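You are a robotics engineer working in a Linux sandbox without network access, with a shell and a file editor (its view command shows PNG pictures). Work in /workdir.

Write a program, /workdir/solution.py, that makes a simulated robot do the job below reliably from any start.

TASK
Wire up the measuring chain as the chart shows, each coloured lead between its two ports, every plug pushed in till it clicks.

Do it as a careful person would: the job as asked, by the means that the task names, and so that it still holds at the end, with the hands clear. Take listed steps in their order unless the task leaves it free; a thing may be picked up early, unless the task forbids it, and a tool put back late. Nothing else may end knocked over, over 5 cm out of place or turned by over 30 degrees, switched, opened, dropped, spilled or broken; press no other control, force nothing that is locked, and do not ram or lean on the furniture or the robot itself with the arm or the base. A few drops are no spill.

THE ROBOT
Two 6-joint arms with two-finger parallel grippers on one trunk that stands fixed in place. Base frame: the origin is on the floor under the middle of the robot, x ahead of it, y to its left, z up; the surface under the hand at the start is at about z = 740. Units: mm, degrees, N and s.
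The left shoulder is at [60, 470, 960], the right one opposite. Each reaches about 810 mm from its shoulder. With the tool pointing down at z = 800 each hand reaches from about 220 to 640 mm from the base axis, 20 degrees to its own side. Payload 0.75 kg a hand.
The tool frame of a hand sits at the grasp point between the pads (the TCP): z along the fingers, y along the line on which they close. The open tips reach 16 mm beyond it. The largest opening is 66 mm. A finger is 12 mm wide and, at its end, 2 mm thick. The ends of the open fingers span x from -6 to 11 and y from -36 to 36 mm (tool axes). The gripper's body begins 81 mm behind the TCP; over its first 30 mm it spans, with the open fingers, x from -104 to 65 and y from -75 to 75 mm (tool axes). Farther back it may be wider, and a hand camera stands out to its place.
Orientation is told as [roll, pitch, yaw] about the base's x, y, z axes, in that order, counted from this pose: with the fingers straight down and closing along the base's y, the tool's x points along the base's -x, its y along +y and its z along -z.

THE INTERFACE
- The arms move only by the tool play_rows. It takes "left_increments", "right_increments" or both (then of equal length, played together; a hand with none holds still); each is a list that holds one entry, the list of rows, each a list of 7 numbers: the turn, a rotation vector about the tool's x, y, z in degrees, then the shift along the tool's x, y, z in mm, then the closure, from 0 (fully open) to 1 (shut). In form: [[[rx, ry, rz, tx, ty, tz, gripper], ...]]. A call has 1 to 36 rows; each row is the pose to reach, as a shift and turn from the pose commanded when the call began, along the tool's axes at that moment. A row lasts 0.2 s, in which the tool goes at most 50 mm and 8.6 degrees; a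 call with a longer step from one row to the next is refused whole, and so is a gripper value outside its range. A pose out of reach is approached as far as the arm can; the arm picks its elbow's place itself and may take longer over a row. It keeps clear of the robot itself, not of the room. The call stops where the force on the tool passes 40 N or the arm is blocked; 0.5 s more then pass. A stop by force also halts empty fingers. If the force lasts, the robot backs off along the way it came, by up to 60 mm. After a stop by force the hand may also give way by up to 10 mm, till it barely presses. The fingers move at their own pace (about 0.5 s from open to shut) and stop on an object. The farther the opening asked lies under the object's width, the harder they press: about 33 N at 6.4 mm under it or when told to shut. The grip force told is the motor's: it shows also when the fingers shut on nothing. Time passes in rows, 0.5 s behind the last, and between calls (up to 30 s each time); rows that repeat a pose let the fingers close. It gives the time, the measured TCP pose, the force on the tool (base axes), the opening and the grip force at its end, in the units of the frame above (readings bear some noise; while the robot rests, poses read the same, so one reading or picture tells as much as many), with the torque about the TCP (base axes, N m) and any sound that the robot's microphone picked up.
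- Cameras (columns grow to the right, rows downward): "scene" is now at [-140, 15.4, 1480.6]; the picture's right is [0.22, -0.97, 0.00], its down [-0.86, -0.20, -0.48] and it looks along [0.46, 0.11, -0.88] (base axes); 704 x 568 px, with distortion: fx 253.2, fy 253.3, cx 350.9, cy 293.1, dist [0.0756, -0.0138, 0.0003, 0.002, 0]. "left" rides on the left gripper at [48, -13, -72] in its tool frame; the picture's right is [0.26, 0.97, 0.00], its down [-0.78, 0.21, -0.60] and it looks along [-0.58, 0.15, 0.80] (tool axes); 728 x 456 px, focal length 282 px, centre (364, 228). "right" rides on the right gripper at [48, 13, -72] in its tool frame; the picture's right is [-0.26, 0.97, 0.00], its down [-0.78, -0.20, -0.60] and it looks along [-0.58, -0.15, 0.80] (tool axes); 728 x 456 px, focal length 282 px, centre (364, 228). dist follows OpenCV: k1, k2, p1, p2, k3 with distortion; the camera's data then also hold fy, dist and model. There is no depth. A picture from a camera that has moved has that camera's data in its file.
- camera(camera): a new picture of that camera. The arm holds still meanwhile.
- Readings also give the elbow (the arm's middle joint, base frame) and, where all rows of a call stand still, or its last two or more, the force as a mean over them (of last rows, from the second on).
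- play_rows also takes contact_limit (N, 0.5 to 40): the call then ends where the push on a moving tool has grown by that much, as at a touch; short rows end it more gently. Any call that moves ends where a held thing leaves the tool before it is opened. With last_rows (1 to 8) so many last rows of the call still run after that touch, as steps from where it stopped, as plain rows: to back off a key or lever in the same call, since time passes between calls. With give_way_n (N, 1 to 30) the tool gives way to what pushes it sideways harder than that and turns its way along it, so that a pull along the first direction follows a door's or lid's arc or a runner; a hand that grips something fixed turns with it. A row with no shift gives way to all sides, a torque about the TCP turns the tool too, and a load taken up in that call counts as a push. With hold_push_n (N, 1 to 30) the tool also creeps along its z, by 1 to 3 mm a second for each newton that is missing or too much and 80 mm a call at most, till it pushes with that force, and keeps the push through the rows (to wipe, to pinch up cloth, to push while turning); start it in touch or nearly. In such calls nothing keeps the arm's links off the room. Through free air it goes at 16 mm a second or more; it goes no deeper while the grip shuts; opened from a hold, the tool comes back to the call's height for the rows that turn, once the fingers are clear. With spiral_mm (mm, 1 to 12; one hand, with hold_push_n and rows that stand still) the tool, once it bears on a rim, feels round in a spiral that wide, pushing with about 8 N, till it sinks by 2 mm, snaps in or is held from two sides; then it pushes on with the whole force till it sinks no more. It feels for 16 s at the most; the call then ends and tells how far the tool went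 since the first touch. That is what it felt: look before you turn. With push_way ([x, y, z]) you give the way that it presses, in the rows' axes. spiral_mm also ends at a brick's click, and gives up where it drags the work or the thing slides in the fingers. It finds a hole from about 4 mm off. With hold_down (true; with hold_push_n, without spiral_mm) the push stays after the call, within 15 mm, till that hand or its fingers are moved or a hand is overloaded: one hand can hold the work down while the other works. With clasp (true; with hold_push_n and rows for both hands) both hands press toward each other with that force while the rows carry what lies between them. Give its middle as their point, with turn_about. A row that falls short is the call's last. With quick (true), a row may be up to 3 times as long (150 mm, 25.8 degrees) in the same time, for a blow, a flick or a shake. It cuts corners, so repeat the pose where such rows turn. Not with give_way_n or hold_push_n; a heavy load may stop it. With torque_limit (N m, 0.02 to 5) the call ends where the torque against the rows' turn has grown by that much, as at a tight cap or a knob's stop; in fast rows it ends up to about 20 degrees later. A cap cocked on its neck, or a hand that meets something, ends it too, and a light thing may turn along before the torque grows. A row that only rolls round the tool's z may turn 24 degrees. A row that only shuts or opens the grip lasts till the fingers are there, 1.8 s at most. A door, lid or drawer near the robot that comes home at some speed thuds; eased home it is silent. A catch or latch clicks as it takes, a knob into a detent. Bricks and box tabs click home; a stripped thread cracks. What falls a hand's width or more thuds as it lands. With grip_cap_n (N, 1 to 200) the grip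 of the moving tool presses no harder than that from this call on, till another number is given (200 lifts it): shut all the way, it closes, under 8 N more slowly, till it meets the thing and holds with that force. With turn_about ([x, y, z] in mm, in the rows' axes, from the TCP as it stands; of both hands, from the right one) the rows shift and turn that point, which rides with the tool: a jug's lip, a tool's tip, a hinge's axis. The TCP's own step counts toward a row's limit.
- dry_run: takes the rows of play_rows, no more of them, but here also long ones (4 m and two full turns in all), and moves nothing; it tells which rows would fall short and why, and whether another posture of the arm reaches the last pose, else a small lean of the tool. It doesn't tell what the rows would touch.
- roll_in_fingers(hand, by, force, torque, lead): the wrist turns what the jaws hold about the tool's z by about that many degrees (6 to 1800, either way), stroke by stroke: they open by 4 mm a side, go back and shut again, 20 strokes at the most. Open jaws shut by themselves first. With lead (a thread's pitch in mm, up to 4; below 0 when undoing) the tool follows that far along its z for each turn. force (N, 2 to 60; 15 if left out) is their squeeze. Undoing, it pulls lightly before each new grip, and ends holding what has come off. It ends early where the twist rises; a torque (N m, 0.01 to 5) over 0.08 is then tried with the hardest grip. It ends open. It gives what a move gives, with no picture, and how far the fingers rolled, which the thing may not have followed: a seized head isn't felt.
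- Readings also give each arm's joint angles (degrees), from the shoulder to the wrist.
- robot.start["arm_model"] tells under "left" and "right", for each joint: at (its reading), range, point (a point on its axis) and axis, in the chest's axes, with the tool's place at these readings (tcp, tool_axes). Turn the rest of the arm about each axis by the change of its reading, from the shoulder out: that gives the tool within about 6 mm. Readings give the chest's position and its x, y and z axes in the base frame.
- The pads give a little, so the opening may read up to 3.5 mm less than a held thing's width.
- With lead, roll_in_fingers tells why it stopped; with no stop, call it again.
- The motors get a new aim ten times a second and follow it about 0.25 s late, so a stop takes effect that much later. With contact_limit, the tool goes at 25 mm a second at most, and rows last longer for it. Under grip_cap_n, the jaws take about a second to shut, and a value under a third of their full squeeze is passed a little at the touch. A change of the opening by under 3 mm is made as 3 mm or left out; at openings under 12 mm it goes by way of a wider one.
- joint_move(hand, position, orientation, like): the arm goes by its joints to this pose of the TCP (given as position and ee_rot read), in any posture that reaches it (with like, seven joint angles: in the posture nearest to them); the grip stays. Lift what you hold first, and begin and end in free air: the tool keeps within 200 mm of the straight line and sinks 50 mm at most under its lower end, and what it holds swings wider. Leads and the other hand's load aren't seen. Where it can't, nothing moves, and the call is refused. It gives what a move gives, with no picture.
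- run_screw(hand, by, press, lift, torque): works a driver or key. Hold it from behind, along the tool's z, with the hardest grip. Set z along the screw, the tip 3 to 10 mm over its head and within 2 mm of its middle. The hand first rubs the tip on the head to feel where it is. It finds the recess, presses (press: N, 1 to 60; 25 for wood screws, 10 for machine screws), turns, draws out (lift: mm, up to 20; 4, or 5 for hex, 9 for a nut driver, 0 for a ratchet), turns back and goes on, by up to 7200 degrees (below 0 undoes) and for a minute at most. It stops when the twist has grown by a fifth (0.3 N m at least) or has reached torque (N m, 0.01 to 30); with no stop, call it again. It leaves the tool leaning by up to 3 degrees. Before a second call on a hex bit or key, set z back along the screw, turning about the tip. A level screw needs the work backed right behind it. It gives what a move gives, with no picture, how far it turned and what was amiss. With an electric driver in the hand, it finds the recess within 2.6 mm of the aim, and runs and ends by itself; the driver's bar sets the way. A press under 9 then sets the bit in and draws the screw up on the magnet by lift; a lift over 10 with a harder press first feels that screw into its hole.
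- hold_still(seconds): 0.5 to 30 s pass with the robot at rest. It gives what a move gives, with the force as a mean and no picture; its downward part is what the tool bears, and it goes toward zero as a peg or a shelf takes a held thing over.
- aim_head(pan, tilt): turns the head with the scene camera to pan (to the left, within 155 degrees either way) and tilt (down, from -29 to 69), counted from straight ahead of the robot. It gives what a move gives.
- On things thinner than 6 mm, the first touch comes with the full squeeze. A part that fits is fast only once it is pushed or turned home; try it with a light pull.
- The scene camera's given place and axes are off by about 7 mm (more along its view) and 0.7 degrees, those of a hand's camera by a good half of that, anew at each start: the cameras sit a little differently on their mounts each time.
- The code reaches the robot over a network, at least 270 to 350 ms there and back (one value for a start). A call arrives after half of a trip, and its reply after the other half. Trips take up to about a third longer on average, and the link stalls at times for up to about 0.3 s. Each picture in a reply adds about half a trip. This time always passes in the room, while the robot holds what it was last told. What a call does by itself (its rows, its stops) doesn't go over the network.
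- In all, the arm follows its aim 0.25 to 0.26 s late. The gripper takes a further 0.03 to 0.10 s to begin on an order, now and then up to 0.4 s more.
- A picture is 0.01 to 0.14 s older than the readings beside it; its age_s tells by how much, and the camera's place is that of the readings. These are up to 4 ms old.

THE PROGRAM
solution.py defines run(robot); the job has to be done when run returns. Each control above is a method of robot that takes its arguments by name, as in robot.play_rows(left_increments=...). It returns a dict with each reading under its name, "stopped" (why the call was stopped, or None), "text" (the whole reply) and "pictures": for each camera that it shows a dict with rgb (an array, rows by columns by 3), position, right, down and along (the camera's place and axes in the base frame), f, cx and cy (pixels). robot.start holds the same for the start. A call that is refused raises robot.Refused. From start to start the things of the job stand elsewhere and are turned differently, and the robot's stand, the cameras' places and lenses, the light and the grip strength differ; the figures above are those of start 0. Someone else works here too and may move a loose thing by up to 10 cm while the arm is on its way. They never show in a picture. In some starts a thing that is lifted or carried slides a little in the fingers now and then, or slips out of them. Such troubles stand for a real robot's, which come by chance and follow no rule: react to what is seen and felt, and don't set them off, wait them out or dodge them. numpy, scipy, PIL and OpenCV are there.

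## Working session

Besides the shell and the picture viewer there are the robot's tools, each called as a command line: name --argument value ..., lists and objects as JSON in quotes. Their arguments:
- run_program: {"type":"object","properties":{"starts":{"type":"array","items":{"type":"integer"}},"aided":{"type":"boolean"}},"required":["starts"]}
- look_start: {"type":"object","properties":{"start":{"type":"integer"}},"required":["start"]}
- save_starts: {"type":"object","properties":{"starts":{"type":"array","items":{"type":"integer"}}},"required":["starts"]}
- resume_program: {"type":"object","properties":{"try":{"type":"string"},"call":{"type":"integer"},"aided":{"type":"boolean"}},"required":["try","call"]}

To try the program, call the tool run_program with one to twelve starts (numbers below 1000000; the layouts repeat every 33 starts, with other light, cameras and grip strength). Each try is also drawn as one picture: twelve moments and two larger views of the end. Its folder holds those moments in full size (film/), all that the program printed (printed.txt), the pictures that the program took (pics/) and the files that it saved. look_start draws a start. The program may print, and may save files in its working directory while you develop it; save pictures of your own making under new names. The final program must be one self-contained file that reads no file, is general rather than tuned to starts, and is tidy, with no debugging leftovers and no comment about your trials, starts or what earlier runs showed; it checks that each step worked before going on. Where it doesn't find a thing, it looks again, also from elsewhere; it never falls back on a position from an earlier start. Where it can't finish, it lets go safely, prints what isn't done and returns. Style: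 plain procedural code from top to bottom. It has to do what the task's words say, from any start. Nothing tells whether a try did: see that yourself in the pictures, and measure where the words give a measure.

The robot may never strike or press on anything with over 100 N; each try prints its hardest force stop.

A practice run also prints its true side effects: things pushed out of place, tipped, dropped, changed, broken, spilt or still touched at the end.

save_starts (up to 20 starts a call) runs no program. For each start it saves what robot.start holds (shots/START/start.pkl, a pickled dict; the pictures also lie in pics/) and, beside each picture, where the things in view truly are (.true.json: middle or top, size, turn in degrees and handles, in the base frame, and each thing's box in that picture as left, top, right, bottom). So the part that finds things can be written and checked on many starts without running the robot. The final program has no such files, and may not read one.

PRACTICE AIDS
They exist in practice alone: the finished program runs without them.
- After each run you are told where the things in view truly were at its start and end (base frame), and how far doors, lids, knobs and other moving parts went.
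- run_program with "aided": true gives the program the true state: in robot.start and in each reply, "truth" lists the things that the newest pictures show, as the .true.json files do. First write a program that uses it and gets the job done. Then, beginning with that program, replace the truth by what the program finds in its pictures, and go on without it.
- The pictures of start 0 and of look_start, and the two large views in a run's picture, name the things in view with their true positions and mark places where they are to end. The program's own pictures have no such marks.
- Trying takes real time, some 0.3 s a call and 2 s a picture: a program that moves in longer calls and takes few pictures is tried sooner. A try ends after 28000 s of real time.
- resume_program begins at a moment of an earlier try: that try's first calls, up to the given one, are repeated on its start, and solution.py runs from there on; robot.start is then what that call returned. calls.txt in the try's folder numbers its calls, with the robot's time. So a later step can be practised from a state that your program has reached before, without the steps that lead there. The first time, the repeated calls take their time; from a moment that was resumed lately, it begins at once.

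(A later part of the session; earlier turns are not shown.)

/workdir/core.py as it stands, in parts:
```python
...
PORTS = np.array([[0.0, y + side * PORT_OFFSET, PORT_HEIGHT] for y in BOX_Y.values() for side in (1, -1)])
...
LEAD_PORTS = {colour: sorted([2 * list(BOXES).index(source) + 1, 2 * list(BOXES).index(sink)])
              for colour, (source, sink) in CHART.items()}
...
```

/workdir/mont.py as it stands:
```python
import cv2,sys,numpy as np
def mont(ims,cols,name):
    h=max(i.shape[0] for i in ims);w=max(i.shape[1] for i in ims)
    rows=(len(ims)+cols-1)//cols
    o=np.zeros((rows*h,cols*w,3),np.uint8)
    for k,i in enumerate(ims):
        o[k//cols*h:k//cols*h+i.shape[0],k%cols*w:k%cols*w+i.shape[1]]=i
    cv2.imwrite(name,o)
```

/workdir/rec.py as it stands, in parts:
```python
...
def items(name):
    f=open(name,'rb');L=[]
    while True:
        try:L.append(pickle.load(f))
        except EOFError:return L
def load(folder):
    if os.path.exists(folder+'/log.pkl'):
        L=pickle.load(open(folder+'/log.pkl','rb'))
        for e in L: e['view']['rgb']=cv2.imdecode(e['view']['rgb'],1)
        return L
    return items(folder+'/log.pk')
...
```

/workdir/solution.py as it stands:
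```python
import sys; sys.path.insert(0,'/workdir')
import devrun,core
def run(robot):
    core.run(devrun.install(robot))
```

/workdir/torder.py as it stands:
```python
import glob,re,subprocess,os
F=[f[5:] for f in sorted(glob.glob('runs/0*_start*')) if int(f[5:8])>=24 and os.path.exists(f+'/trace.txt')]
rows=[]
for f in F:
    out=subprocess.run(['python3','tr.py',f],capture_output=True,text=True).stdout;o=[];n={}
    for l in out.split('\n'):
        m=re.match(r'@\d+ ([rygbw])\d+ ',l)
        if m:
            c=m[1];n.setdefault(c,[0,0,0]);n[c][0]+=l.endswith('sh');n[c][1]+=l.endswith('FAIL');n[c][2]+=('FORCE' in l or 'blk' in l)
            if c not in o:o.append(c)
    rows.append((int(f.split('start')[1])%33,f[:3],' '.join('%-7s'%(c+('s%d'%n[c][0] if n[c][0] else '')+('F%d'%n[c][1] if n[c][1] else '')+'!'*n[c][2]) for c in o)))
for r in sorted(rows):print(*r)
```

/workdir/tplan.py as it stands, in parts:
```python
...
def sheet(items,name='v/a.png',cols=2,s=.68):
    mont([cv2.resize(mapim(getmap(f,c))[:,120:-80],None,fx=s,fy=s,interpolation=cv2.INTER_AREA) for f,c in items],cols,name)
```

run_program --starts '[1342,1352,1320,1351,1344,1335,1337,1345,1324,1349]' --aided true

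```text
start 1342: the program ran to its end; ended at 1151 s after 474 calls; force stops 0; side effects: none; picture: runs/033_start1342/film.png
truly, at the start (base frame, mm): red coaxial lead middle [386.0, 211.0, 743.0]; red coaxial plug middle [372.0, 317.0, 747.0], turned 76.0 degrees; red coaxial plug middle [411.0, 337.0, 747.0], turned 66.0 degrees; yellow coaxial lead middle [267.0, -433.0, 743.0]; yellow coaxial plug middle [279.0, -320.0, 747.0], turned -2.0 degrees; yellow coaxial plug middle [299.0, -328.0, 747.0], turned 167.0 degrees; green coaxial lead middle [435.0, 102.0, 743.0]; green coaxial plug middle [415.0, 258.0, 747.0], turned 174.0 degrees; green coaxial plug middle [459.0, 258.0, 747.0], turned 31.0 degrees; blue coaxial lead middle [366.0, -223.0, 746.0]; blue coaxial plug middle [294.0, -138.0, 747.0], turned -153.0 degrees; blue coaxial plug middle [332.0, -111.0, 747.0], turned -155.0 degrees; white coaxial lead middle [386.0, -281.0, 744.0]; white coaxial plug middle [405.0, -155.0, 748.0], turned -55.0 degrees; white coaxial plug middle [450.0, -171.0, 747.0], turned 143.0 degrees
truly, at the end (base frame, mm): red coaxial lead middle [371.0, 96.0, 764.0]; red coaxial plug middle [480.0, 189.0, 782.0], turned -95.0 degrees; red coaxial plug middle [479.0, -29.0, 783.0], turned -94.0 degrees; yellow coaxial lead middle [379.0, 5.0, 763.0]; yellow coaxial plug middle [479.0, 110.0, 782.0], turned 73.0 degrees; yellow coaxial plug middle [480.0, -91.0, 782.0], turned 88.0 degrees; green coaxial lead middle [416.0, -131.0, 766.0]; green coaxial plug middle [479.0, 49.0, 782.0], turned 91.0 degrees; green coaxial plug middle [480.0, -309.0, 783.0], turned 97.0 degrees; blue coaxial lead middle [406.0, -284.0, 764.0]; blue coaxial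 plug middle [480.0, -170.0, 782.0], turned 93.0 degrees; blue coaxial plug middle [480.0, -371.0, 782.0], turned -89.0 degrees; white coaxial lead middle [372.0, -346.0, 767.0]; white coaxial plug middle [480.0, -231.0, 782.0], turned -80.0 degrees; white coaxial plug middle [480.0, -449.0, 782.0], turned -89.0 degrees
All ten plugs have clicked home.

start 1352: the program ran to its end; ended at 1570 s after 669 calls; force stops 0; side effects: none; picture: runs/033_start1352/film.png
truly, at the start (base frame, mm): red coaxial lead middle [265.0, 319.0, 743.0]; red coaxial plug middle [226.0, 439.0, 747.0], turned 38.0 degrees; red coaxial plug middle [269.0, 445.0, 747.0], turned 76.0 degrees; yellow coaxial lead middle [257.0, -241.0, 743.0]; yellow coaxial plug middle [223.0, -131.0, 747.0], turned 38.0 degrees; yellow coaxial plug middle [267.0, -127.0, 747.0], turned 166.0 degrees; green coaxial lead middle [334.0, 122.0, 743.0]; green coaxial plug middle [365.0, 277.0, 747.0], turned 144.0 degrees; green coaxial plug middle [407.0, 262.0, 747.0], turned 19.0 degrees; blue coaxial lead middle [225.0, -25.0, 743.0]; blue coaxial plug middle [215.0, 89.0, 747.0], turned 121.0 degrees; blue coaxial plug middle [259.0, 84.0, 747.0], turned 142.0 degrees; white coaxial lead middle [367.0, -132.0, 743.0]; white coaxial plug middle [362.0, -6.0, 747.0], turned 153.0 degrees; white coaxial plug middle [405.0, -11.0, 747.0], turned 20.0 degrees; wiring chart middle [689.0, -37.0, 898.0], turned -86.0 degrees
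truly, at the end (base frame, mm): red coaxial lead middle [316.0, 229.0, 763.0]; red coaxial plug middle [430.0, 338.0, 782.0], turned -23.0 degrees; red coaxial plug middle [430.0, 121.0, 782.0], turned -83.0 degrees; yellow coaxial lead middle [334.0, 137.0, 763.0]; yellow coaxial plug middle [430.0, 261.0, 782.0], turned 87.0 degrees; yellow coaxial plug middle [430.0, 59.0, 782.0], turned 85.0 degrees; green coaxial lead middle [300.0, 17.0, 758.0]; green coaxial plug middle [429.0, 198.0, 782.0], turned -69.0 degrees; green coaxial plug middle [429.0, -158.0, 782.0], turned -88.0 degrees; blue coaxial lead middle [329.0, -132.0, 770.0]; blue coaxial plug middle [430.0, -19.0, 782.0], turned -89.0 degrees; blue coaxial plug middle [429.0, -221.0, 783.0], turned -93.0 degrees; white coaxial lead middle [316.0, -191.0, 761.0]; white coaxial plug middle [430.0, -81.0, 782.0], turned -88.0 degrees; white coaxial plug middle [430.0, -299.0, 782.0], turned 98.0 degrees; filament spool middle [330.0, -880.0, 961.0], turned 180.0 degrees
All ten plugs have clicked home.

start 1320: the program ran to its end; ended at 1196 s after 524 calls; force stops 0; side effects: none; picture: runs/033_start1320/film.png
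truly, at the start (base frame, mm): red coaxial lead middle [231.0, 222.0, 743.0]; red coaxial plug middle [237.0, 349.0, 747.0], turned 98.0 degrees; yellow coaxial lead middle [303.0, -257.0, 743.0]; yellow coaxial plug middle [247.0, -156.0, 747.0], turned 48.0 degrees; yellow coaxial plug middle [290.0, -144.0, 747.0], turned -174.0 degrees; green coaxial lead middle [397.0, 209.0, 743.0]; green coaxial plug middle [374.0, 365.0, 747.0], turned 169.0 degrees; green coaxial plug middle [418.0, 367.0, 747.0], turned 83.0 degrees; blue coaxial lead middle [267.0, -16.0, 743.0]; blue coaxial plug middle [240.0, 95.0, 747.0], turned 129.0 degrees; blue coaxial plug middle [284.0, 97.0, 747.0], turned 152.0 degrees; white coaxial lead middle [399.0, -216.0, 743.0]; white coaxial plug middle [354.0, -99.0, 747.0], turned 160.0 degrees; white coaxial plug middle [390.0, -90.0, 747.0], turned 35.0 degrees; wiring chart middle [685.0, 26.0, 898.0], turned -85.0 degrees
truly, at the end (base frame, mm): red coaxial lead middle [317.0, 217.0, 772.0]; red coaxial plug middle [430.0, 338.0, 782.0], turned 92.0 degrees; red coaxial plug middle [430.0, 121.0, 782.0], turned -90.0 degrees; yellow coaxial lead middle [334.0, 176.0, 766.0]; yellow coaxial plug middle [430.0, 261.0, 781.0], turned 86.0 degrees; yellow coaxial plug middle [429.0, 59.0, 781.0], turned 2.0 degrees; green coaxial lead middle [322.0, 22.0, 771.0]; green coaxial plug middle [429.0, -159.0, 782.0], turned -74.0 degrees; green coaxial plug middle [429.0, 199.0, 782.0], turned 92.0 degrees; blue coaxial lead middle [328.0, -121.0, 766.0]; blue coaxial plug middle [429.0, -20.0, 783.0], turned -101.0 degrees; blue coaxial plug middle [430.0, -221.0, 782.0], turned -90.0 degrees; white coaxial lead middle [316.0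, -190.0, 762.0]; white coaxial plug middle [430.0, -81.0, 782.0], turned -89.0 degrees; white coaxial plug middle [429.0, -299.0, 782.0], turned -88.0 degrees; filament spool middle [330.0, -880.0, 961.0], turned 180.0 degrees
All ten plugs have clicked home.

start 1351: the program ran to its end; ended at 1059 s after 452 calls; force stops 0; side effects: none; picture: runs/033_start1351/film.png
truly, at the start (base frame, mm): red coaxial lead middle [260.0, 103.0, 743.0]; red coaxial plug middle [212.0, 220.0, 747.0], turned 20.0 degrees; red coaxial plug middle [256.0, 220.0, 747.0], turned 19.0 degrees; yellow coaxial lead middle [241.0, -389.0, 743.0]; yellow coaxial plug middle [239.0, -275.0, 747.0], turned 21.0 degrees; yellow coaxial plug middle [283.0, -282.0, 747.0], turned 151.0 degrees; green coaxial lead middle [401.0, 75.0, 743.0]; green coaxial plug middle [345.0, 212.0, 747.0], turned -157.0 degrees; green coaxial plug middle [383.0, 235.0, 747.0], turned 49.0 degrees; blue coaxial lead middle [284.0, -106.0, 743.0]; blue coaxial plug middle [256.0, 5.0, 747.0], turned 131.0 degrees; blue coaxial plug middle [300.0, 7.0, 748.0], turned 105.0 degrees; white coaxial lead middle [402.0, -338.0, 743.0]; white coaxial plug middle [363.0, -218.0, 747.0], turned 180.0 degrees; white coaxial plug middle [407.0, -211.0, 747.0], turned 22.0 degrees; wiring chart middle [716.0, -107.0, 898.0], turned -100.0 degrees
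truly, at the end (base frame, mm): red coaxial lead middle [318.0, 70.0, 763.0]; red coaxial plug middle [430.0, 189.0, 782.0], turned 74.0 degrees; red coaxial plug middle [430.0, -29.0, 782.0], turned -90.0 degrees; yellow coaxial lead middle [327.0, 7.0, 766.0]; yellow coaxial plug middle [430.0, 110.0, 782.0], turned 86.0 degrees; yellow coaxial plug middle [430.0, -91.0, 782.0], turned 83.0 degrees; green coaxial lead middle [302.0, -125.0, 759.0]; green coaxial plug middle [430.0, 49.0, 782.0], turned -88.0 degrees; green coaxial plug middle [430.0, -309.0, 782.0], turned -90.0 degrees; blue coaxial lead middle [329.0, -272.0, 763.0]; blue coaxial plug middle [429.0, -170.0, 782.0], turned -90.0 degrees; blue coaxial plug middle [429.0, -370.0, 783.0], turned -98.0 degrees; white coaxial lead middle [315.0, -339.0, 761.0]; white coaxial plug middle [430.0, -231.0, 782.0], turned -85.0 degrees; white coaxial plug middle [429.0, -449.0, 782.0], turned -88.0 degrees
All ten plugs have clicked home.

start 1344: the program ran to its end; ended at 1092 s after 453 calls; force stops 0; side effects: none; picture: runs/033_start1344/film.png
truly, at the start (base frame, mm): red coaxial lead middle [337.0, 60.0, 746.0]; red coaxial plug middle [275.0, 169.0, 747.0], turned 22.0 degrees; red coaxial plug middle [314.0, 185.0, 748.0], turned 13.0 degrees; yellow coaxial lead middle [234.0, -343.0, 743.0]; yellow coaxial plug middle [263.0, -232.0, 747.0], turned -25.0 degrees; yellow coaxial plug middle [303.0, -252.0, 747.0], turned -24.0 degrees; green coaxial lead middle [391.0, 102.0, 743.0]; green coaxial plug middle [396.0, 268.0, 747.0], turned 43.0 degrees; green coaxial plug middle [437.0, 245.0, 747.0], turned 97.0 degrees; blue coaxial lead middle [421.0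, -73.0, 744.0]; blue coaxial plug middle [398.0, 31.0, 748.0], turned -17.0 degrees; blue coaxial plug middle [441.0, 47.0, 747.0], turned 162.0 degrees; white coaxial lead middle [456.0, -362.0, 743.0]; white coaxial plug middle [425.0, -240.0, 747.0], turned 178.0 degrees; white coaxial plug middle [468.0, -235.0, 747.0], turned 19.0 degrees; wiring chart middle [734.0, -72.0, 898.0], turned -92.0 degrees
truly, at the end (base frame, mm): red coaxial lead middle [366.0, 129.0, 763.0]; red coaxial plug middle [480.0, 239.0, 782.0], turned -148.0 degrees; red coaxial plug middle [480.0, 21.0, 782.0], turned -90.0 degrees; yellow coaxial lead middle [379.0, 59.0, 762.0]; yellow coaxial plug middle [480.0, 160.0, 782.0], turned 87.0 degrees; yellow coaxial plug middle [479.0, -41.0, 782.0], turned 84.0 degrees; green coaxial lead middle [351.0, -80.0, 759.0]; green coaxial plug middle [480.0, 99.0, 782.0], turned 117.0 degrees; green coaxial plug middle [479.0, -259.0, 782.0], turned -88.0 degrees; blue coaxial lead middle [449.0, -216.0, 768.0]; blue coaxial plug middle [480.0, -119.0, 782.0], turned 89.0 degrees; blue coaxial plug middle [479.0, -321.0, 782.0], turned 118.0 degrees; white coaxial lead middle [365.0, -287.0, 762.0]; white coaxial plug middle [480.0, -181.0, 782.0], turned -83.0 degrees; white coaxial plug middle [479.0, -398.0, 782.0], turned -91.0 degrees
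All ten plugs have clicked home.

start 1335: the program ran to its end; ended at 1083 s after 458 calls; force stops 0; side effects: none; picture: runs/033_start1335/film.png
truly, at the start (base frame, mm): red coaxial lead middle [272.0, 83.0, 743.0]; red coaxial plug middle [232.0, 203.0, 747.0], turned 32.0 degrees; red coaxial plug middle [276.0, 210.0, 747.0], turned 126.0 degrees; yellow coaxial lead middle [326.0, -347.0, 747.0]; yellow coaxial plug middle [265.0, -250.0, 748.0], turned -16.0 degrees; yellow coaxial plug middle [303.0, -235.0, 748.0], turned 3.0 degrees; green coaxial lead middle [379.0, 59.0, 743.0]; green coaxial plug middle [355.0, 216.0, 747.0], turned 163.0 degrees; green coaxial plug middle [399.0, 216.0, 747.0], turned 44.0 degrees; blue coaxial lead middle [304.0, -176.0, 743.0]; blue coaxial plug middle [287.0, -63.0, 747.0], turned 75.0 degrees; blue coaxial plug middle [331.0, -65.0, 747.0], turned 151.0 degrees; white coaxial lead middle [334.0, -321.0, 744.0]; white coaxial plug middle [362.0, -197.0, 747.0], turned -23.0 degrees; white coaxial plug middle [403.0, -215.0, 747.0], turned -14.0 degrees; wiring chart middle [695.0, -95.0, 898.0], turned -87.0 degrees
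truly, at the end (base frame, mm): red coaxial lead middle [316.0, 130.0, 762.0]; red coaxial plug middle [430.0, 239.0, 782.0], turned 91.0 degrees; red coaxial plug middle [430.0, 21.0, 782.0], turned -87.0 degrees; yellow coaxial lead middle [328.0, 59.0, 764.0]; yellow coaxial plug middle [430.0, 160.0, 782.0], turned 88.0 degrees; yellow coaxial plug middle [430.0, -41.0, 782.0], turned 84.0 degrees; green coaxial lead middle [301.0, -80.0, 759.0]; green coaxial plug middle [430.0, 99.0, 782.0], turned -91.0 degrees; green coaxial plug middle [430.0, -259.0, 782.0], turned -90.0 degrees; blue coaxial lead middle [329.0, -223.0, 764.0]; blue coaxial plug middle [430.0, -120.0, 782.0], turned -88.0 degrees; blue coaxial plug middle [429.0, -321.0, 782.0], turned -91.0 degrees; white coaxial lead middle [318.0, -287.0, 764.0]; white coaxial plug middle [429.0, -399.0, 782.0], turned 91.0 degrees; white coaxial plug middle [430.0, -181.0, 782.0], turned 99.0 degrees
All ten plugs have clicked home.

start 1337: the program ran to its end; ended at 1242 s after 535 calls; force stops 0; side effects: none; picture: runs/033_start1337/film.png
truly, at the start (base frame, mm): red coaxial lead middle [457.0, 134.0, 743.0]; red coaxial plug middle [363.0, 218.0, 747.0], turned 67.0 degrees; red coaxial plug middle [397.0, 246.0, 747.0], turned 143.0 degrees; yellow coaxial lead middle [329.0, -401.0, 743.0]; yellow coaxial plug middle [316.0, -287.0, 747.0], turned 27.0 degrees; yellow coaxial plug middle [360.0, -290.0, 747.0], turned 156.0 degrees; green coaxial lead middle [502.0, 169.0, 745.0]; green coaxial plug middle [461.0, 312.0, 747.0], turned -168.0 degrees; green coaxial plug middle [501.0, 330.0, 747.0], turned -167.0 degrees; blue coaxial lead middle [377.0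, -112.0, 743.0]; blue coaxial plug middle [364.0, 1.0, 747.0], turned 118.0 degrees; blue coaxial plug middle [408.0, -2.0, 747.0], turned 146.0 degrees; white coaxial lead middle [502.0, -310.0, 743.0]; white coaxial plug middle [461.0, -191.0, 747.0], turned -178.0 degrees; white coaxial plug middle [504.0, -182.0, 747.0], turned 23.0 degrees
truly, at the end (base frame, mm): red coaxial lead middle [436.0, 88.0, 775.0]; red coaxial plug middle [529.0, 238.0, 782.0], turned 95.0 degrees; red coaxial plug middle [529.0, 21.0, 783.0], turned -97.0 degrees; yellow coaxial lead middle [429.0, 54.0, 760.0]; yellow coaxial plug middle [530.0, 160.0, 782.0], turned -76.0 degrees; yellow coaxial plug middle [529.0, -41.0, 781.0], turned -87.0 degrees; green coaxial lead middle [443.0, -64.0, 779.0]; green coaxial plug middle [530.0, 98.0, 782.0], turned -89.0 degrees; green coaxial plug middle [529.0, -258.0, 782.0], turned 26.0 degrees; blue coaxial lead middle [428.0, -220.0, 763.0]; blue coaxial plug middle [529.0, -120.0, 782.0], turned -95.0 degrees; blue coaxial plug middle [529.0, -321.0, 782.0], turned -84.0 degrees; white coaxial lead middle [501.0, -300.0, 768.0]; white coaxial plug middle [529.0, -181.0, 783.0], turned -92.0 degrees; white coaxial plug middle [530.0, -399.0, 782.0], turned -89.0 degrees
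All ten plugs have clicked home.

start 1345: the program ran to its end; ended at 1172 s after 502 calls; force stops 0; side effects: none; picture: runs/033_start1345/film.png
truly, at the start (base frame, mm): red coaxial lead middle [380.0, 67.0, 745.0]; red coaxial plug middle [308.0, 165.0, 747.0], turned 27.0 degrees; red coaxial plug middle [337.0, 189.0, 748.0], turned 13.0 degrees; yellow coaxial lead middle [242.0, -386.0, 743.0]; yellow coaxial plug middle [247.0, -272.0, 747.0], turned -11.0 degrees; yellow coaxial plug middle [290.0, -282.0, 747.0], turned -2.0 degrees; green coaxial lead middle [412.0, 129.0, 743.0]; green coaxial plug middle [414.0, 287.0, 747.0], turned 157.0 degrees; green coaxial plug middle [458.0, 280.0, 747.0], turned 19.0 degrees; blue coaxial lead middle [315.0, -151.0, 743.0]; blue coaxial plug middle [317.0, -37.0, 747.0], turned 82.0 degrees; blue coaxial plug middle [360.0, -46.0, 747.0], turned 144.0 degrees; white coaxial lead middle [452.0, -334.0, 743.0]; white coaxial plug middle [390.0, -234.0, 747.0], turned -153.0 degrees; white coaxial plug middle [425.0, -208.0, 747.0], turned 46.0 degrees
truly, at the end (base frame, mm): red coaxial lead middle [366.0, 131.0, 761.0]; red coaxial plug middle [479.0, 239.0, 781.0], turned 40.0 degrees; red coaxial plug middle [480.0, 21.0, 782.0], turned -89.0 degrees; yellow coaxial lead middle [378.0, 59.0, 763.0]; yellow coaxial plug middle [480.0, 160.0, 782.0], turned -71.0 degrees; yellow coaxial plug middle [479.0, -40.0, 781.0], turned 79.0 degrees; green coaxial lead middle [351.0, -81.0, 759.0]; green coaxial plug middle [480.0, 98.0, 782.0], turned -85.0 degrees; green coaxial plug middle [480.0, -259.0, 782.0], turned -90.0 degrees; blue coaxial lead middle [377.0,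 -219.0, 765.0]; blue coaxial plug middle [480.0, -120.0, 782.0], turned -87.0 degrees; blue coaxial plug middle [479.0, -321.0, 782.0], turned 87.0 degrees; white coaxial lead middle [367.0, -280.0, 761.0]; white coaxial plug middle [480.0, -181.0, 782.0], turned -87.0 degrees; white coaxial plug middle [479.0, -399.0, 782.0], turned -90.0 degrees
All ten plugs have clicked home.

start 1324: the program ran to its end; ended at 1522 s after 641 calls; force stops 0; side effects: none; picture: runs/033_start1324/film.png
truly, at the start (base frame, mm): red coaxial lead middle [352.0, 169.0, 743.0]; red coaxial plug middle [356.0, 295.0, 747.0], turned 18.0 degrees; red coaxial plug middle [399.0, 286.0, 747.0], turned 56.0 degrees; yellow coaxial lead middle [366.0, -314.0, 743.0]; yellow coaxial plug middle [349.0, -200.0, 747.0], turned 25.0 degrees; yellow coaxial plug middle [387.0, -203.0, 747.0], turned 162.0 degrees; green coaxial lead middle [486.0, 102.0, 743.0]; green coaxial plug middle [462.0, 255.0, 747.0], turned 179.0 degrees; green coaxial plug middle [505.0, 261.0, 747.0], turned 29.0 degrees; blue coaxial lead middle [337.0, -88.0, 743.0]; blue coaxial plug middle [329.0, 26.0, 747.0], turned 94.0 degrees; blue coaxial plug middle [373.0, 20.0, 747.0], turned 148.0 degrees; white coaxial lead middle [441.0, -226.0, 743.0]; white coaxial plug middle [442.0, -99.0, 747.0], turned 153.0 degrees; white coaxial plug middle [485.0, -107.0, 747.0], turned 24.0 degrees
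truly, at the end (base frame, mm): red coaxial lead middle [416.0, 231.0, 763.0]; red coaxial plug middle [530.0, 339.0, 782.0], turned 88.0 degrees; red coaxial plug middle [530.0, 121.0, 782.0], turned -61.0 degrees; yellow coaxial lead middle [436.0, 145.0, 766.0]; yellow coaxial plug middle [530.0, 261.0, 782.0], turned 84.0 degrees; yellow coaxial plug middle [530.0, 59.0, 782.0], turned 96.0 degrees; green coaxial lead middle [401.0, 21.0, 761.0]; green coaxial plug middle [529.0, 198.0, 782.0], turned -85.0 degrees; green coaxial plug middle [530.0, -159.0, 782.0], turned 91.0 degrees; blue coaxial lead middle [428.0, -120.0, 766.0]; blue coaxial plug middle [530.0, -19.0, 782.0], turned 84.0 degrees; blue coaxial plug middle [530.0, -221.0, 782.0], turned 90.0 degrees; white coaxial lead middle [416.0, -191.0, 761.0]; white coaxial plug middle [530.0, -81.0, 782.0], turned 88.0 degrees; white coaxial plug middle [530.0, -299.0, 782.0], turned -88.0 degrees
All ten plugs have clicked home.

start 1349: the program ran to its end; ended at 1955 s after 840 calls; force stops 0; side effects: none; picture: runs/033_start1349/film.png
truly, at the start (base frame, mm): red coaxial lead middle [288.0, 215.0, 743.0]; red coaxial plug middle [266.0, 340.0, 747.0], turned 22.0 degrees; red coaxial plug middle [310.0, 340.0, 747.0], turned 124.0 degrees; yellow coaxial lead middle [216.0, -296.0, 745.0]; yellow coaxial plug middle [236.0, -185.0, 747.0], turned -170.0 degrees; green coaxial lead middle [370.0, 91.0, 743.0]; green coaxial plug middle [367.0, 246.0, 747.0], turned 157.0 degrees; green coaxial plug middle [410.0, 235.0, 747.0], turned 0.0 degrees; blue coaxial lead middle [284.0, -110.0, 743.0]; blue coaxial plug middle [294.0, -3.0, 747.0], turned 96.0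 degrees; blue coaxial plug middle [334.0, -22.0, 748.0], turned 32.0 degrees; white coaxial lead middle [325.0, -238.0, 743.0]; white coaxial plug middle [362.0, -117.0, 747.0], turned 129.0 degrees; white coaxial plug middle [401.0, -137.0, 747.0], turned 59.0 degrees; wiring chart middle [693.0, -73.0, 898.0], turned -92.0 degrees
truly, at the end (base frame, mm): red coaxial lead middle [320.0, 179.0, 763.0]; red coaxial plug middle [430.0, 288.0, 782.0], turned 76.0 degrees; red coaxial plug middle [429.0, 70.0, 781.0], turned -75.0 degrees; yellow coaxial lead middle [336.0, 116.0, 778.0]; yellow coaxial plug middle [430.0, 211.0, 782.0], turned 80.0 degrees; yellow coaxial plug middle [429.0, 10.0, 781.0], turned 87.0 degrees; green coaxial lead middle [355.0, -69.0, 766.0]; green coaxial plug middle [429.0, 148.0, 781.0], turned -94.0 degrees; green coaxial plug middle [429.0, -210.0, 782.0], turned 92.0 degrees; blue coaxial lead middle [331.0, -173.0, 767.0]; blue coaxial plug middle [430.0, -70.0, 782.0], turned 99.0 degrees; blue coaxial plug middle [429.0, -271.0, 782.0], turned -90.0 degrees; white coaxial lead middle [393.0, -235.0, 773.0]; white coaxial plug middle [429.0, -349.0, 782.0], turned -89.0 degrees; white coaxial plug middle [407.0, -181.0, 748.0], turned 129.0 degrees
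Not done: the white lead is not clicked into the preamplifier's output.
```

```bash
cd /workdir && cp core.py solution.py; python3 torder.py | grep 033; python3 tr.py 033_start1349 033_start1352 033_start1324
```

```text
0 033 ys1     w       bs1     gs1     rs2    
4 033 ys1     w       b       gs2F2!  r      
15 033 ys1     ws1     b       gs1     rs1    
17 033 b       ys1     w       r       gs6    
22 033 ys1     ws1     bF1     gs1     r      
24 033 ys1     ws1     b       gs1     r      
25 033 ys1     ws1     b       gs2     r      
29 033 gs3     r       ys3     ws5F5   bs1    
31 033 ys1     w       b       gs1     rs1    
32 033 ys1     w       bs1     gs3F2!  r      
== 033_start1349
@70 g8 L P(-35,261,74) l15 r-8 $4.4 >(-140,-75,-81) sh
@91 g8 R C(-194,1,578) l20 $5.5 72.9>(-140,-375,99) w3.0 sh
@115 g8 R P(-146,-415,173) l14 r7 $1.9 p5 ok
@146 g3 R P(-26,-31,65) l15 r-15 $4.1 >(-100,125,79) sh
@167 g3 L P(-96,90,100) l20 $0.7 p4 ok
@200 r4 L P(-135,365,89) l32 $0.2 p4 ok
@230 r1 L P(-183,346,80) l20 $1.2 p3 ok
@260 y2 R C(-220,-236,473) t40 l20 $7.5 72.9>(-160,-50,-101) w4.0 sh
@283 y2 L C(-137,17,655) l0 $5.4 72.9>(-100,200,-101) w4.2 sh
@304 y2 L P(-113,199,243) t-25 l15 $4.2 >(-140,125,-61) sh
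@325 y2 L P(-139,128,298) l14 $0.9 p3 ok
@354 y5 L P(-89,153,298) l14 $5.0 #369left p3 ok
@384 w10 R P(-24,-114,52) t155 l-15 r8 $5.0 >(-120,-350,-101) sh
@408 w10 R P(-48,-267,261) l32 r7 $2.0 UNSEEN w22.1! FAIL
@425 w10 R P(-45,-268,260) l20 r7 $3.2 UNSEEN w22.1! FAIL
@442 w10 R C(-47,-233,639) l20 $4.5 36.9>(-120,-325,-101) w0.8 sh
@464 w10 R P(-65,-291,241) t-25 l0 $4.5 >(-100,-400,-61) w33.9! FAIL
@482 w10 R C(-53,-244,627) l20 $5.8 54.9>(-120,-250,-61) w1.6 sh
@505 w10 R P(-110,-279,225) l15 $2.3 >(-120,-375,-101) sh
@528 w10 R P(-102,-285,222) l15 $5.4 >(-140,25,99) sh
@551 w10 R P(-140,24,75) l20 $1.4 p5X caughtF p3X caughtF p3X caughtF FAIL
@615 w10 R P(-84,-3,100) l26 r-7 $2.6 p4 ok
@648 w7 R P(-103,-282,2) l38 $0.9 p6X caughtF FAIL
  inport green 8 0.44 #696left p3X  pressed 8 [1, 2, 3, 4, 5, 8, 10] set()
@713 b9 R C(-110,20,798) l20 $6.8 72.9>(-120,-375,99) w4.2 sh
@737 b9 R P(-89,-391,57) l14 r7 $2.0 p4 ok
@769 b6 R P(-92,-185,22) l38 r-7 $1.3 p4 ok
@800 None
@812 None
@824 None
@836 None

== 033_start1352
@70 y2 R P(-220,-157,98) l15 r15 $4.5 >(-120,75,60) sh
@91 y2 L P(-119,72,57) l32 $0.9 p4 ok
@122 y5 L P(-57,52,311) l20 $0.6 p3 ok
@150 w10 R P(-40,-37,82) l20 r-7 $1.9 p3 ok
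@179 w7 R P(-102,-76,60) l20 $0.6 p5 ok
@211 b9 R C(-170,-27,457) l20 $6.3 126.9>(-140,-225,100) w3.4 sh
@232 b9 R P(-143,-223,97) l26 $0.8 p4 ok
@263 b6 R P(-210,-139,90) l32 r13 $1.7 p5 ok
@296 g8 L P(-39,238,71) t-25 l30 $5.1 >(-100,-50,-80) #304blk FAIL
@318 g8 L C(-88,199,427) l0 $5.1 54.9>(-140,0,40) w3.4 sh
@340 g8 R C(-142,15,395) l20 $5.2 72.9>(-120,-25,40) w3.9 sh
@362 g8 R C(-132,-55,360) l20 $4.9 36.9>(-80,-175,-20) w3.1 sh
@384 g8 R P(-77,-173,332) l32 $0.6 p5 ok
@417 g3 L P(-140,165,66) l32 $4.4 UNSEEN w19.8! FAIL
@434 g3 L P(-140,165,67) l14 $5.6 p4 ok
@468 r4 L P(-174,419,99) l32 $0.4 p5 ok
@502 r1 L P(-214,351,91) l32 r13 $2.5 p4 ok
 p7X  pressed 2 [1, 2, 3, 4, 8] {5, 6, 7, 9, 10}
 p7X  pressed 5 [1, 2, 3, 4, 5, 8] {6, 7, 9, 10}
 p7X  pressed 6 [1, 2, 3, 4, 5, 6, 8] {7, 9, 10}
 p7X  pressed 7 [1, 2, 3, 4, 5, 6, 7, 8] {9, 10}
 p7X  pressed 9 [1, 2, 3, 4, 5, 6, 7, 8, 9] {10}
 p7X  pressed 10 [1, 2, 3, 4, 5, 6, 7, 8, 9, 10] set()

== 033_start1324
@70 y2 R P(-195,-225,89) l30 $3.1 >(-140,75,80) sh
@91 y2 L P(-139,77,53) l14 $0.8 p3 ok
@123 y5 L P(-167,-37,285) l32 $4.3 p3 ok
@152 w10 R P(-60,-133,77) l26 r-7 $2.2 p4 ok
@184 w7 R P(-99,-146,47) l20 $1.0 p4 ok
@215 b9 R P(-171,15,86) l20 $0.6 p5 ok
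@247 b6 R P(-212,-34,96) l32 $0.9 p4 ok
@278 g8 L P(-47,226,101) t-25 l30 $4.4 >(-200,-75,-80) w3.2! FAIL
@301 g8 L C(-25,147,439) t-40 l40 $7.2 90.9>(-160,-25,40) w3.7 #308blk FAIL
@322 g8 R C(-123,15,382) l20 $5.8 108.9>(-120,-25,40) w3.2 sh
@344 g8 R P(-113,-31,43) l26 $0.4 p5 ok
@374 g3 L C(-182,67,414) l20 $5.3 54.9>(-80,125,60) w4.1 sh
@397 g3 L P(-86,117,67) l20 $0.6 p4 ok
@430 r4 L P(-148,261,61) l32 $0.2 p2 ok
@462 r1 L P(-188,276,74) l32 $1.0 p3 ok
 p7X  pressed 2 [1, 2, 3, 4] {5, 6, 7, 8, 9, 10}
 p7X  pressed 5 [1, 2, 3, 4, 5] {6, 7, 8, 9, 10}
 p7X  pressed 6 [1, 2, 3, 4, 5, 6] {7, 8, 9, 10}
 p7X  pressed 7 [1, 2, 3, 4, 5, 6, 7] {8, 9, 10}
 p7X  pressed 8 [1, 2, 3, 4, 5, 6, 7, 8] {9, 10}
 p7X  pressed 9 [1, 2, 3, 4, 5, 6, 7, 8, 9] {10}
 p7X  pressed 10 [1, 2, 3, 4, 5, 6, 7, 8, 9, 10] set()
```

```bash
cd /workdir && sed -i 's/state.update(L\[i\]\[.state.\])/&/' tplan.py && python3 - <<'E'
from tplan import *
f='033_start1349'
sheet([(f,c) for c in (70,91,115,260,384,408,442,505,551,648,713,800)])
E
grep -n "@6[5-9][0-9]\|@70" runs/033_start1349/trace.txt | cut -c1-330
```

```text
3:@70 t=164 map 3.1s r[-135  365   90]2.0 r[-179  365   90]1.9 y[-210 -161   76]1.9 y[-246 -168  106]1.9 g[-35 261  74]2.0 g[-78 272  73]2.0 b[-152   22   63]2.0 b[-112    3   63]2.0 w[ -45 -112   62]2.0 w[-85 -92  63]2.0
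191:  @651 again [-0.2 -0.1  2.3  2.4 -6.7]
192:  @653 run_in [0.3 0.6 1.6] [-0.6  1.4 -0.6 -0.9  0.1  0.5]
193:  @655 take 13.8 24.3 [-1.1 -0.   0.5]
194:  @657 refit ('[-8.3 -0.2  0.5]', '[-0.5  0.9]') rings []
195:  @660 run_in [-0.2 -1.1 -0.4] [-0.5  1.1 -0.7 -0.3 -0.3 -0.2]
196:  @668 push False 6 depths [ 7.1 -1.1 -0.7] [ 7.4 -1.3 -0.5] [ 7.7 -1.2 -0.5] [ 7.9 -1.1 -0.1] [ 8.9 -0.7  1.7] [24.2 -1.3 11.8] [22.9 -4.3 10.6]
197:  @670 caught False
198:  @672 refit ('[-7.1 -0.8 -4.5]', '[-1.5 27.4]') rings []
201:  @690 run_in [ 0.5 -0.8  0.1] [-0.4  1.   0.  -0.1 -0.1 -0.1]
202:  @692 take 13.8 23.2 [-1.9  0.  -0.9]
203:  @693 refit ('[-4.2  0.5  6.3]', '[ -0.7 -21.6]') rings []
205:  @697 push False 3 depths [ 9.6 -1.   1.8] [10.3 -0.8  2.9] [27.8 -9.8 13.1]B [27.7 -9.7 12.8]
```

View /workdir/v/a.png

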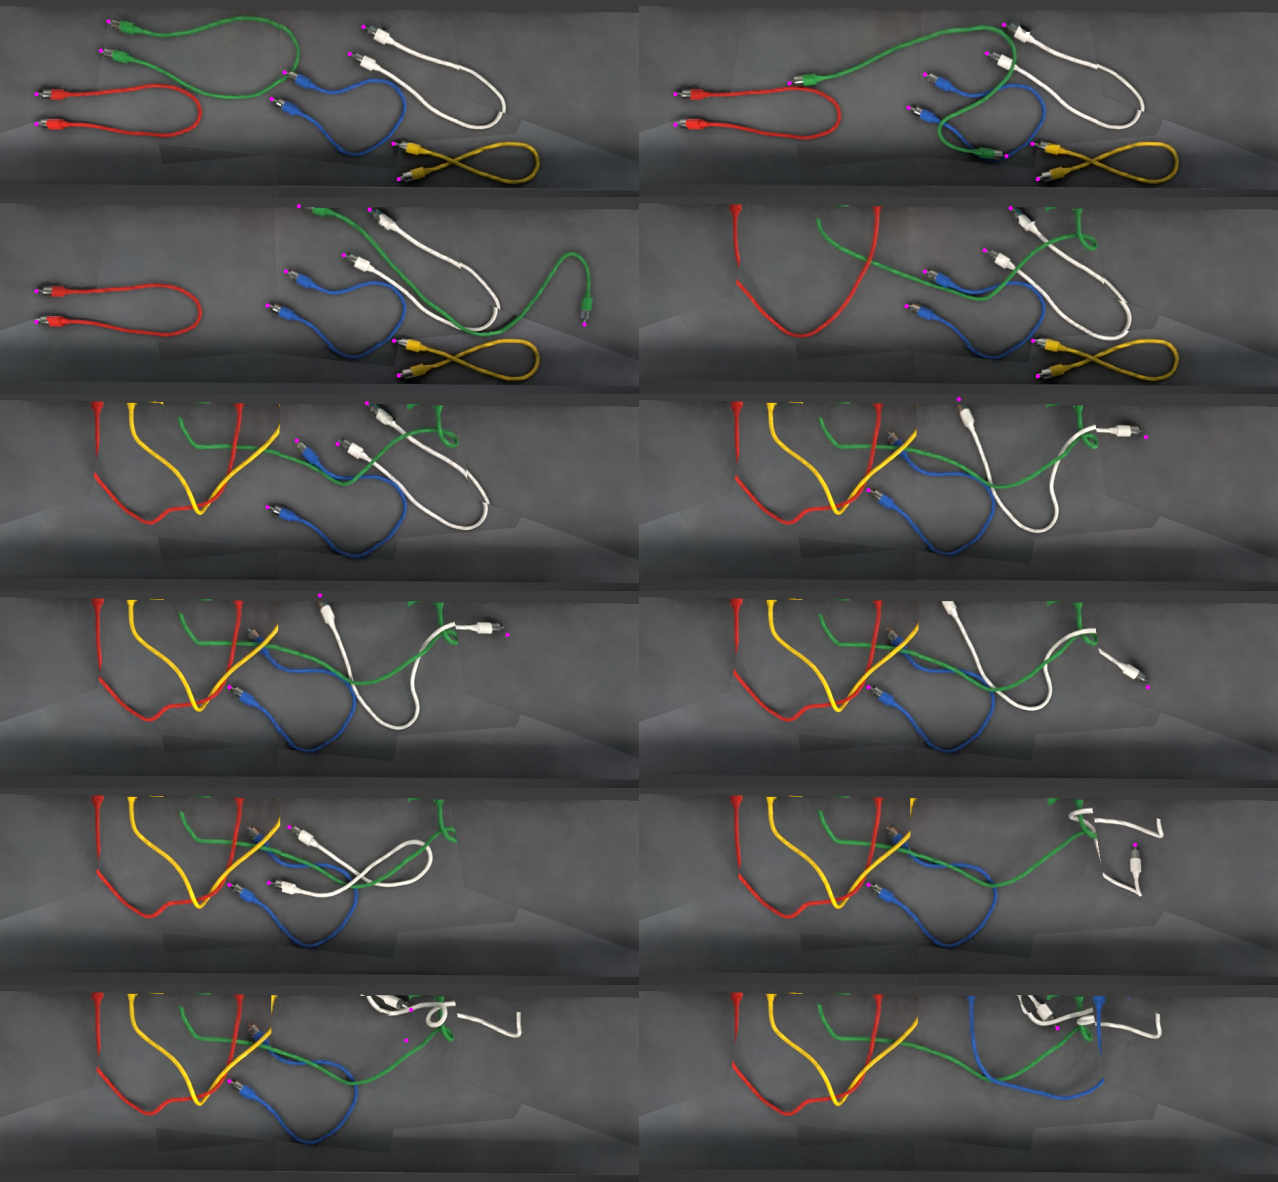

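```bash
cd /workdir && ls runs/033_start1342/film | tail -4; python3 - <<'E'
import glob,cv2,rec
from mont import mont
import numpy as np
from tplan import *
ims=[]
for s in (1342,1352,1320,1351,1344,1335,1337,1345,1324):
    f='033_start%d'%s;L=rec.load('runs/'+f)
    c=[e['call'] for e in L if e.get('tag')=='scan'][-1] if any('tag' in e for e in L) else None
    P=sorted(glob.glob('runs/%s/pics/*_left.png'%f))[-3];Q=sorted(glob.glob('runs/%s/pics/*_right.png'%f))[-3]
    ims.append(np.hstack([cv2.resize(cv2.imread(p)[40:330,120:620,::-1],None,fx=.52,fy=.52,interpolation=cv2.INTER_AREA) for p in (P,Q)]))
mont(ims,3,'v/a.png')
E
```

```text
08_748s.png
09_881s.png
10_1032s.png
11_1151s.png
```

View /workdir/v/a.png

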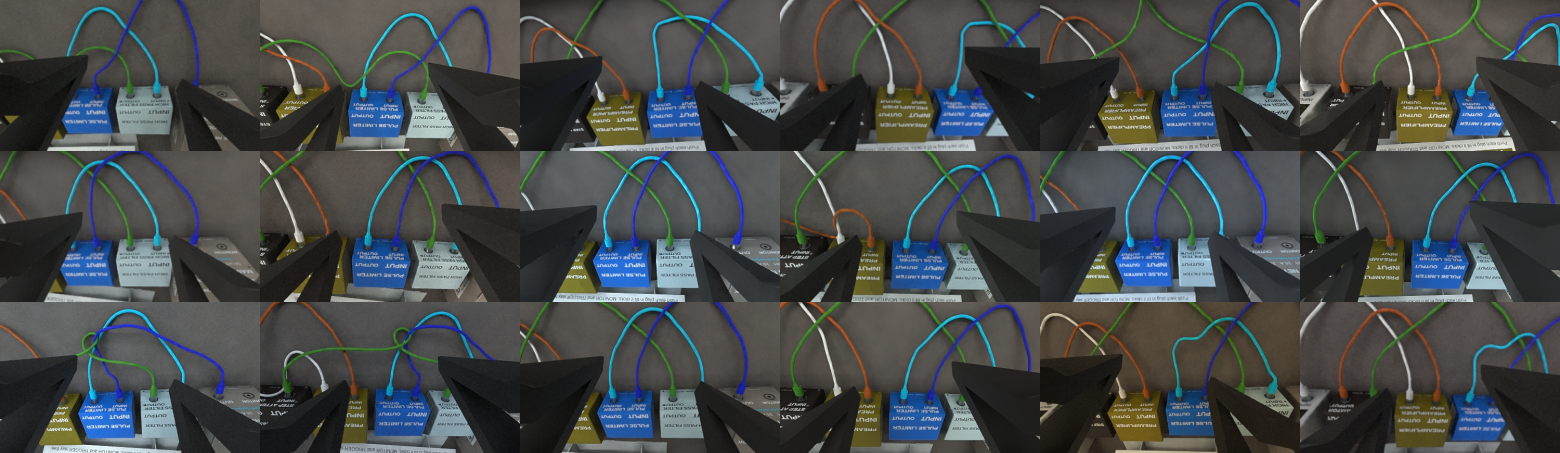

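```bash
cd /workdir && cat > /tmp/ord2.py <<'E'
import pickle,numpy as np,sys
from itertools import *
sys.path.insert(0,'/workdir')
from core import PORTS,LEAD_PORTS
D=pickle.load(open('/tmp/ord.pk','rb'));L='red yellow green blue white'.split()
def depth(colour,p):
    left,right=PORTS[LEAD_PORTS[colour],1]
    return 120*(1-np.hypot(max(-p[0]-40,0)/150,(2*p[1]-left-right)/(left-right)))
for k,H,C,N,P in D:
    s=''
    for w,u in ((5,0),(5,.4),(7,.3)):
        hem=lambda c:np.interp(N[c],(-130,-50),(.3,1))*w
        T={p:H[p]+hem(p[1])*(C[p]+u*sum(np.clip(.5+depth(p[0],q)/70,0,1) for q in P[p[1]])) for p in H}
        O={o:sum(T[p] for p in combinations(o,2)) for o in permutations(L)};m=min(O.values())
        s+=' | '+''.join(c[0] for c in min(O,key=O.get))+' %4.1f '%m+' '.join('%s%2.0f'%(c[0],min(v for o,v in O.items() if o[0]==c)-m) for c in L)
    print('%2d'%k,*['%4d,%3d'%tuple(p[:2]) for p in P['green']],s)
E
python3 /tmp/ord2.py; python3 tr.py 033_start1337; grep "@ order" runs/033_start1337/trace.txt | uniq | head
```

```text
 0  -71,340  -28,341  | ywbgr  9.7 r 5 y 0 g 5 b 6 w13 | ywbgr 10.0 r 5 y 0 g 9 b10 w13 | ywbgr 11.2 r 7 y 0 g 9 b12 w14
 1  -41,326  -85,328  | ywbgr 11.4 r 7 y 0 g 3 b 6 w12 | ywbgr 11.8 r 9 y 0 g 8 b 9 w12 | ywbgr 13.0 r10 y 0 g 8 b11 w11
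 2  -89,334  -46,324  | ywbgr  2.7 r 6 y 0 g 4 b13 w13 | ywbgr  2.7 r 7 y 0 g 9 b17 w13 | ywbgr  3.8 r 9 y 0 g10 b19 w13
 3  -85,314  -42,312  | wbgry  9.8 r 7 y 1 g 5 b 4 w 0 | wbgry 10.1 r 9 y 1 g 9 b 5 w 0 | wbgry 10.3 r11 y 2 g11 b 8 w 0
 4  -82,230  -38,236  | grywb  6.2 r 3 y 1 g 0 b 1 w10 | ywbgr  9.5 r 6 y 0 g 0 b 5 w 7 | grywb 10.7 r 8 y 1 g 0 b 5 w 7
 5 -108,322  -69,300  | ywbgr  1.7 r 6 y 0 g 4 b11 w14 | ywbgr  1.7 r 7 y 0 g 8 b16 w14 | ywbgr  2.3 r 8 y 0 g 9 b17 w14
 6  -49,245  -91,234  | grywb 11.9 r 3 y 1 g 0 b 3 w 7 | ywbgr 14.7 r 7 y 0 g 2 b 8 w 5 | ywbgr 16.3 r 8 y 0 g 3 b 9 w 4
 7  -88,297  -44,291  | ywbgr  4.0 r 5 y 0 g 3 b11 w13 | ywbgr  4.0 r 9 y 0 g 9 b15 w13 | ywbgr  5.5 r10 y 0 g10 b17 w13
 8 -115,377  -71,375  | ywbgr  7.7 r 2 y 0 g 5 b 3 w 7 | ywbgr  8.1 r 2 y 0 g10 b 5 w 7 | ywbgr  9.1 r 2 y 0 g10 b 7 w 7
 9 -114,321  -70,319  | ybwgr  3.7 r 6 y 0 g 4 b 1 w10 | ywbgr  3.9 r 7 y 0 g11 b 5 w10 | ywbgr  5.4 r 8 y 0 g12 b 5 w10
10  -83,215  -40,224  | ywbgr  6.1 r 3 y 0 g 3 b 8 w11 | ywbgr  9.4 r 7 y 0 g 6 b10 w12 | ywbgr 11.2 r 8 y 0 g 7 b10 w10
11  -64,321 -108,336  | ywbgr  2.0 r 5 y 0 g 4 b12 w13 | ywbgr  2.0 r 6 y 0 g11 b16 w13 | ywbgr  2.8 r 7 y 0 g12 b18 w14
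12  -97,335  -54,326  | ywbgr 12.1 r12 y 0 g 5 b 2 w 6 | ywbgr 12.8 r13 y 0 g 8 b 5 w 6 | ywbgr 14.2 r14 y 0 g 8 b 7 w 5
13  -81,281  -41,264  | bgryw 10.5 r 3 y 1 g 4 b 0 w 6 | bywgr 11.2 r 7 y 1 g 8 b 0 w 6 | bywgr 13.2 r 9 y 0 g 9 b 0 w 4
14  -82,305  -41,288  | ywbgr  2.7 r 5 y 0 g 5 b 9 w 9 | ywbgr  2.7 r 8 y 0 g 9 b13 w 9 | ywbgr  3.7 r10 y 0 g 9 b15 w 9
15  -89,291  -45,291  | ywbgr  4.1 r 4 y 0 g 4 b10 w11 | ywbgr  4.1 r 8 y 0 g10 b15 w12 | ywbgr  5.7 r 9 y 0 g10 b17 w12
16  -72,394  -33,380  | ywbgr  4.3 r 2 y 0 g 3 b10 w13 | ywbgr  4.3 r 2 y 0 g 9 b14 w14 | ywbgr  6.0 r 3 y 0 g10 b15 w14
17  -41,405  -81,386  | bywgr  8.0 r 2 y 3 g 5 b 0 w 7 | ywbgr 11.0 r 2 y 0 g 9 b 1 w 4 | ywbgr 12.1 r 3 y 0 g10 b 2 w 3
18  -63,323 -106,335  | ywbgr  2.3 r 5 y 0 g 4 b 6 w11 | ywbgr  2.3 r 6 y 0 g 8 b10 w12 | ywbgr  3.2 r 7 y 0 g 9 b11 w12
19  -46,334  -82,309  | ywbgr  3.3 r 7 y 0 g 5 b 7 w13 | ywbgr  3.3 r 9 y 0 g12 b11 w13 | ywbgr  4.6 r10 y 0 g14 b12 w14
20  -95,321  -53,312  | ywbgr  3.3 r 7 y 0 g 4 b15 w13 | ywbgr  3.3 r 8 y 0 g10 b17 w14 | ywbgr  4.5 r10 y 0 g12 b19 w14
21 -153,281 -109,284  | ywbgr  4.1 r 5 y 0 g 5 b 3 w 8 | ywbgr  4.3 r 6 y 0 g 9 b 7 w 9 | ywbgr  5.0 r 7 y 0 g10 b 8 w 8
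22  -80,383  -36,383  | ywbgr  2.5 r 3 y 0 g 5 b 9 w 9 | ywbgr  2.5 r 3 y 0 g10 b11 w10 | ywbgr  3.6 r 4 y 0 g11 b12 w 9
23 -125,384  -82,375  | ywbgr  2.3 r 1 y 0 g 6 b 8 w12 | ywbgr  2.3 r 1 y 0 g 9 b12 w13 | ywbgr  3.3 r 1 y 0 g 9 b13 w13
24  -98,344  -58,319  | ywbgr  5.6 r17 y 0 g 7 b 6 w 9 | ywbgr  9.5 r20 y 0 g13 b 6 w 6 | ywbgr 12.0 r21 y 0 g15 b 6 w 4
25  -81,362  -38,355  | ywbgr  4.4 r 2 y 0 g 4 b 2 w 5 | ywbgr  4.4 r 2 y 0 g 8 b 6 w 5 | ywbgr  6.0 r 2 y 0 g 7 b 7 w 3
26  -94,237  -53,222  | ywbgr 10.9 r 3 y 0 g 1 b 8 w 6 | ywbgr 13.7 r 7 y 0 g 3 b10 w 5 | ywbgr 15.4 r 8 y 0 g 4 b10 w 3
27 -108,323  | ywbgr 10.4 r12 y 0 g 7 b 3 w10 | ywbgr 11.2 r12 y 0 g11 b 6 w10 | ywbgr 11.9 r12 y 0 g12 b 8 w 9
28  -89,235  -45,243  | wbgry  9.2 r 3 y 4 g 2 b 3 w 0 | wbgry  9.5 r 7 y 6 g 6 b 5 w 0 | wbgry  9.7 r 8 y 7 g 7 b 6 w 0
29  -78,272  -36,260  | grywb  4.7 r 3 y 0 g 0 b 5 w 1 | ywbgr  5.1 r 7 y 0 g 5 b 9 w 2 | ywbgr  6.6 r 8 y 0 g 6 b 9 w 1
30  -68,338 -111,345  | ywbgr  2.0 r 4 y 0 g 3 b 4 w12 | ywbgr  2.0 r 4 y 0 g 8 b 8 w13 | ywbgr  2.8 r 5 y 0 g 9 b10 w12
31  -97,337  -60,359  | ywbgr 10.8 r15 y 0 g 6 b 4 w12 | ywbgr 11.7 r15 y 0 g10 b 8 w13 | ywbgr 12.9 r16 y 0 g11 b 9 w12
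32  -81,252  -40,237  | ywbgr  7.5 r 3 y 0 g 1 b13 w 8 | ywbgr  9.2 r 7 y 0 g 3 b17 w 6 | ywbgr 10.5 r 8 y 0 g 4 b19 w 5
== 033_start1337
@70 b9 R P(-137,72,86) l14 $0.8 p4 ok
@102 b6 R P(-181,-40,86) l32 $0.2 p5 ok
@134 y2 R P(-213,-214,79) l15 $2.6 >(-180,150,80) sh
@156 y2 L P(-181,147,73) l26 $0.5 p4 ok
@185 y5 L P(-175,32,276) l32 $1.6 p4 ok
@215 w10 R P(-39,-107,101) l26 r-13 $2.7 p5 ok
@248 w7 R P(-140,-118,109) l26 $0.5 p3 ok
@279 r4 L P(-145,321,128) l32 r7 $1.7 p4 ok
@310 r1 L P(-174,279,113) l32 $0.7 p4 ok
@341 g3 L P(-81,380,113) l26 r-13 $2.0 p4 ok
@372 g8 L P(-76,291,77) l15 $3.0 >(-180,25,-80) sh
@394 g8 L P(-156,82,258) t-25 l30 $3.4 >(-180,-25,-80) sh
@415 g8 L P(-143,78,260) t-25 l15 $4.5 >(-200,50,-60) sh
@436 g8 L P(-188,71,247) l30 $3.6 >(-120,25,-20) sh
@457 g8 R P(-138,70,269) t155 l15 $6.0 >(-100,0,-20) sh
@478 g8 R P(-131,62,266) l0 $5.9 >(-120,-150,-80) sh
@499 g8 R P(-118,-102,292) l32 $0.8 p5 ok

@ order {'red': 2.1, 'yellow': 2.9, 'green': 4.3, 'blue': 0.0, 'white': 7.0}
@ order {'red': 2.1, 'yellow': 0.0, 'green': 0.0, 'white': 8.7}
@ order {'red': 2.1, 'yellow': 0.0, 'green': 0.3, 'white': 8.8}
@ order {'red': 4.2, 'yellow': 0.0, 'green': 1.3, 'white': 16.6}
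@ order {'red': 2.6, 'green': 2.5, 'white': 0.0}
@ order {'red': 2.6, 'green': 2.1, 'white': 0.0}
@ order {'red': 2.6, 'green': 0.0}
@ order {'green': 0.0}
@ order {}
```

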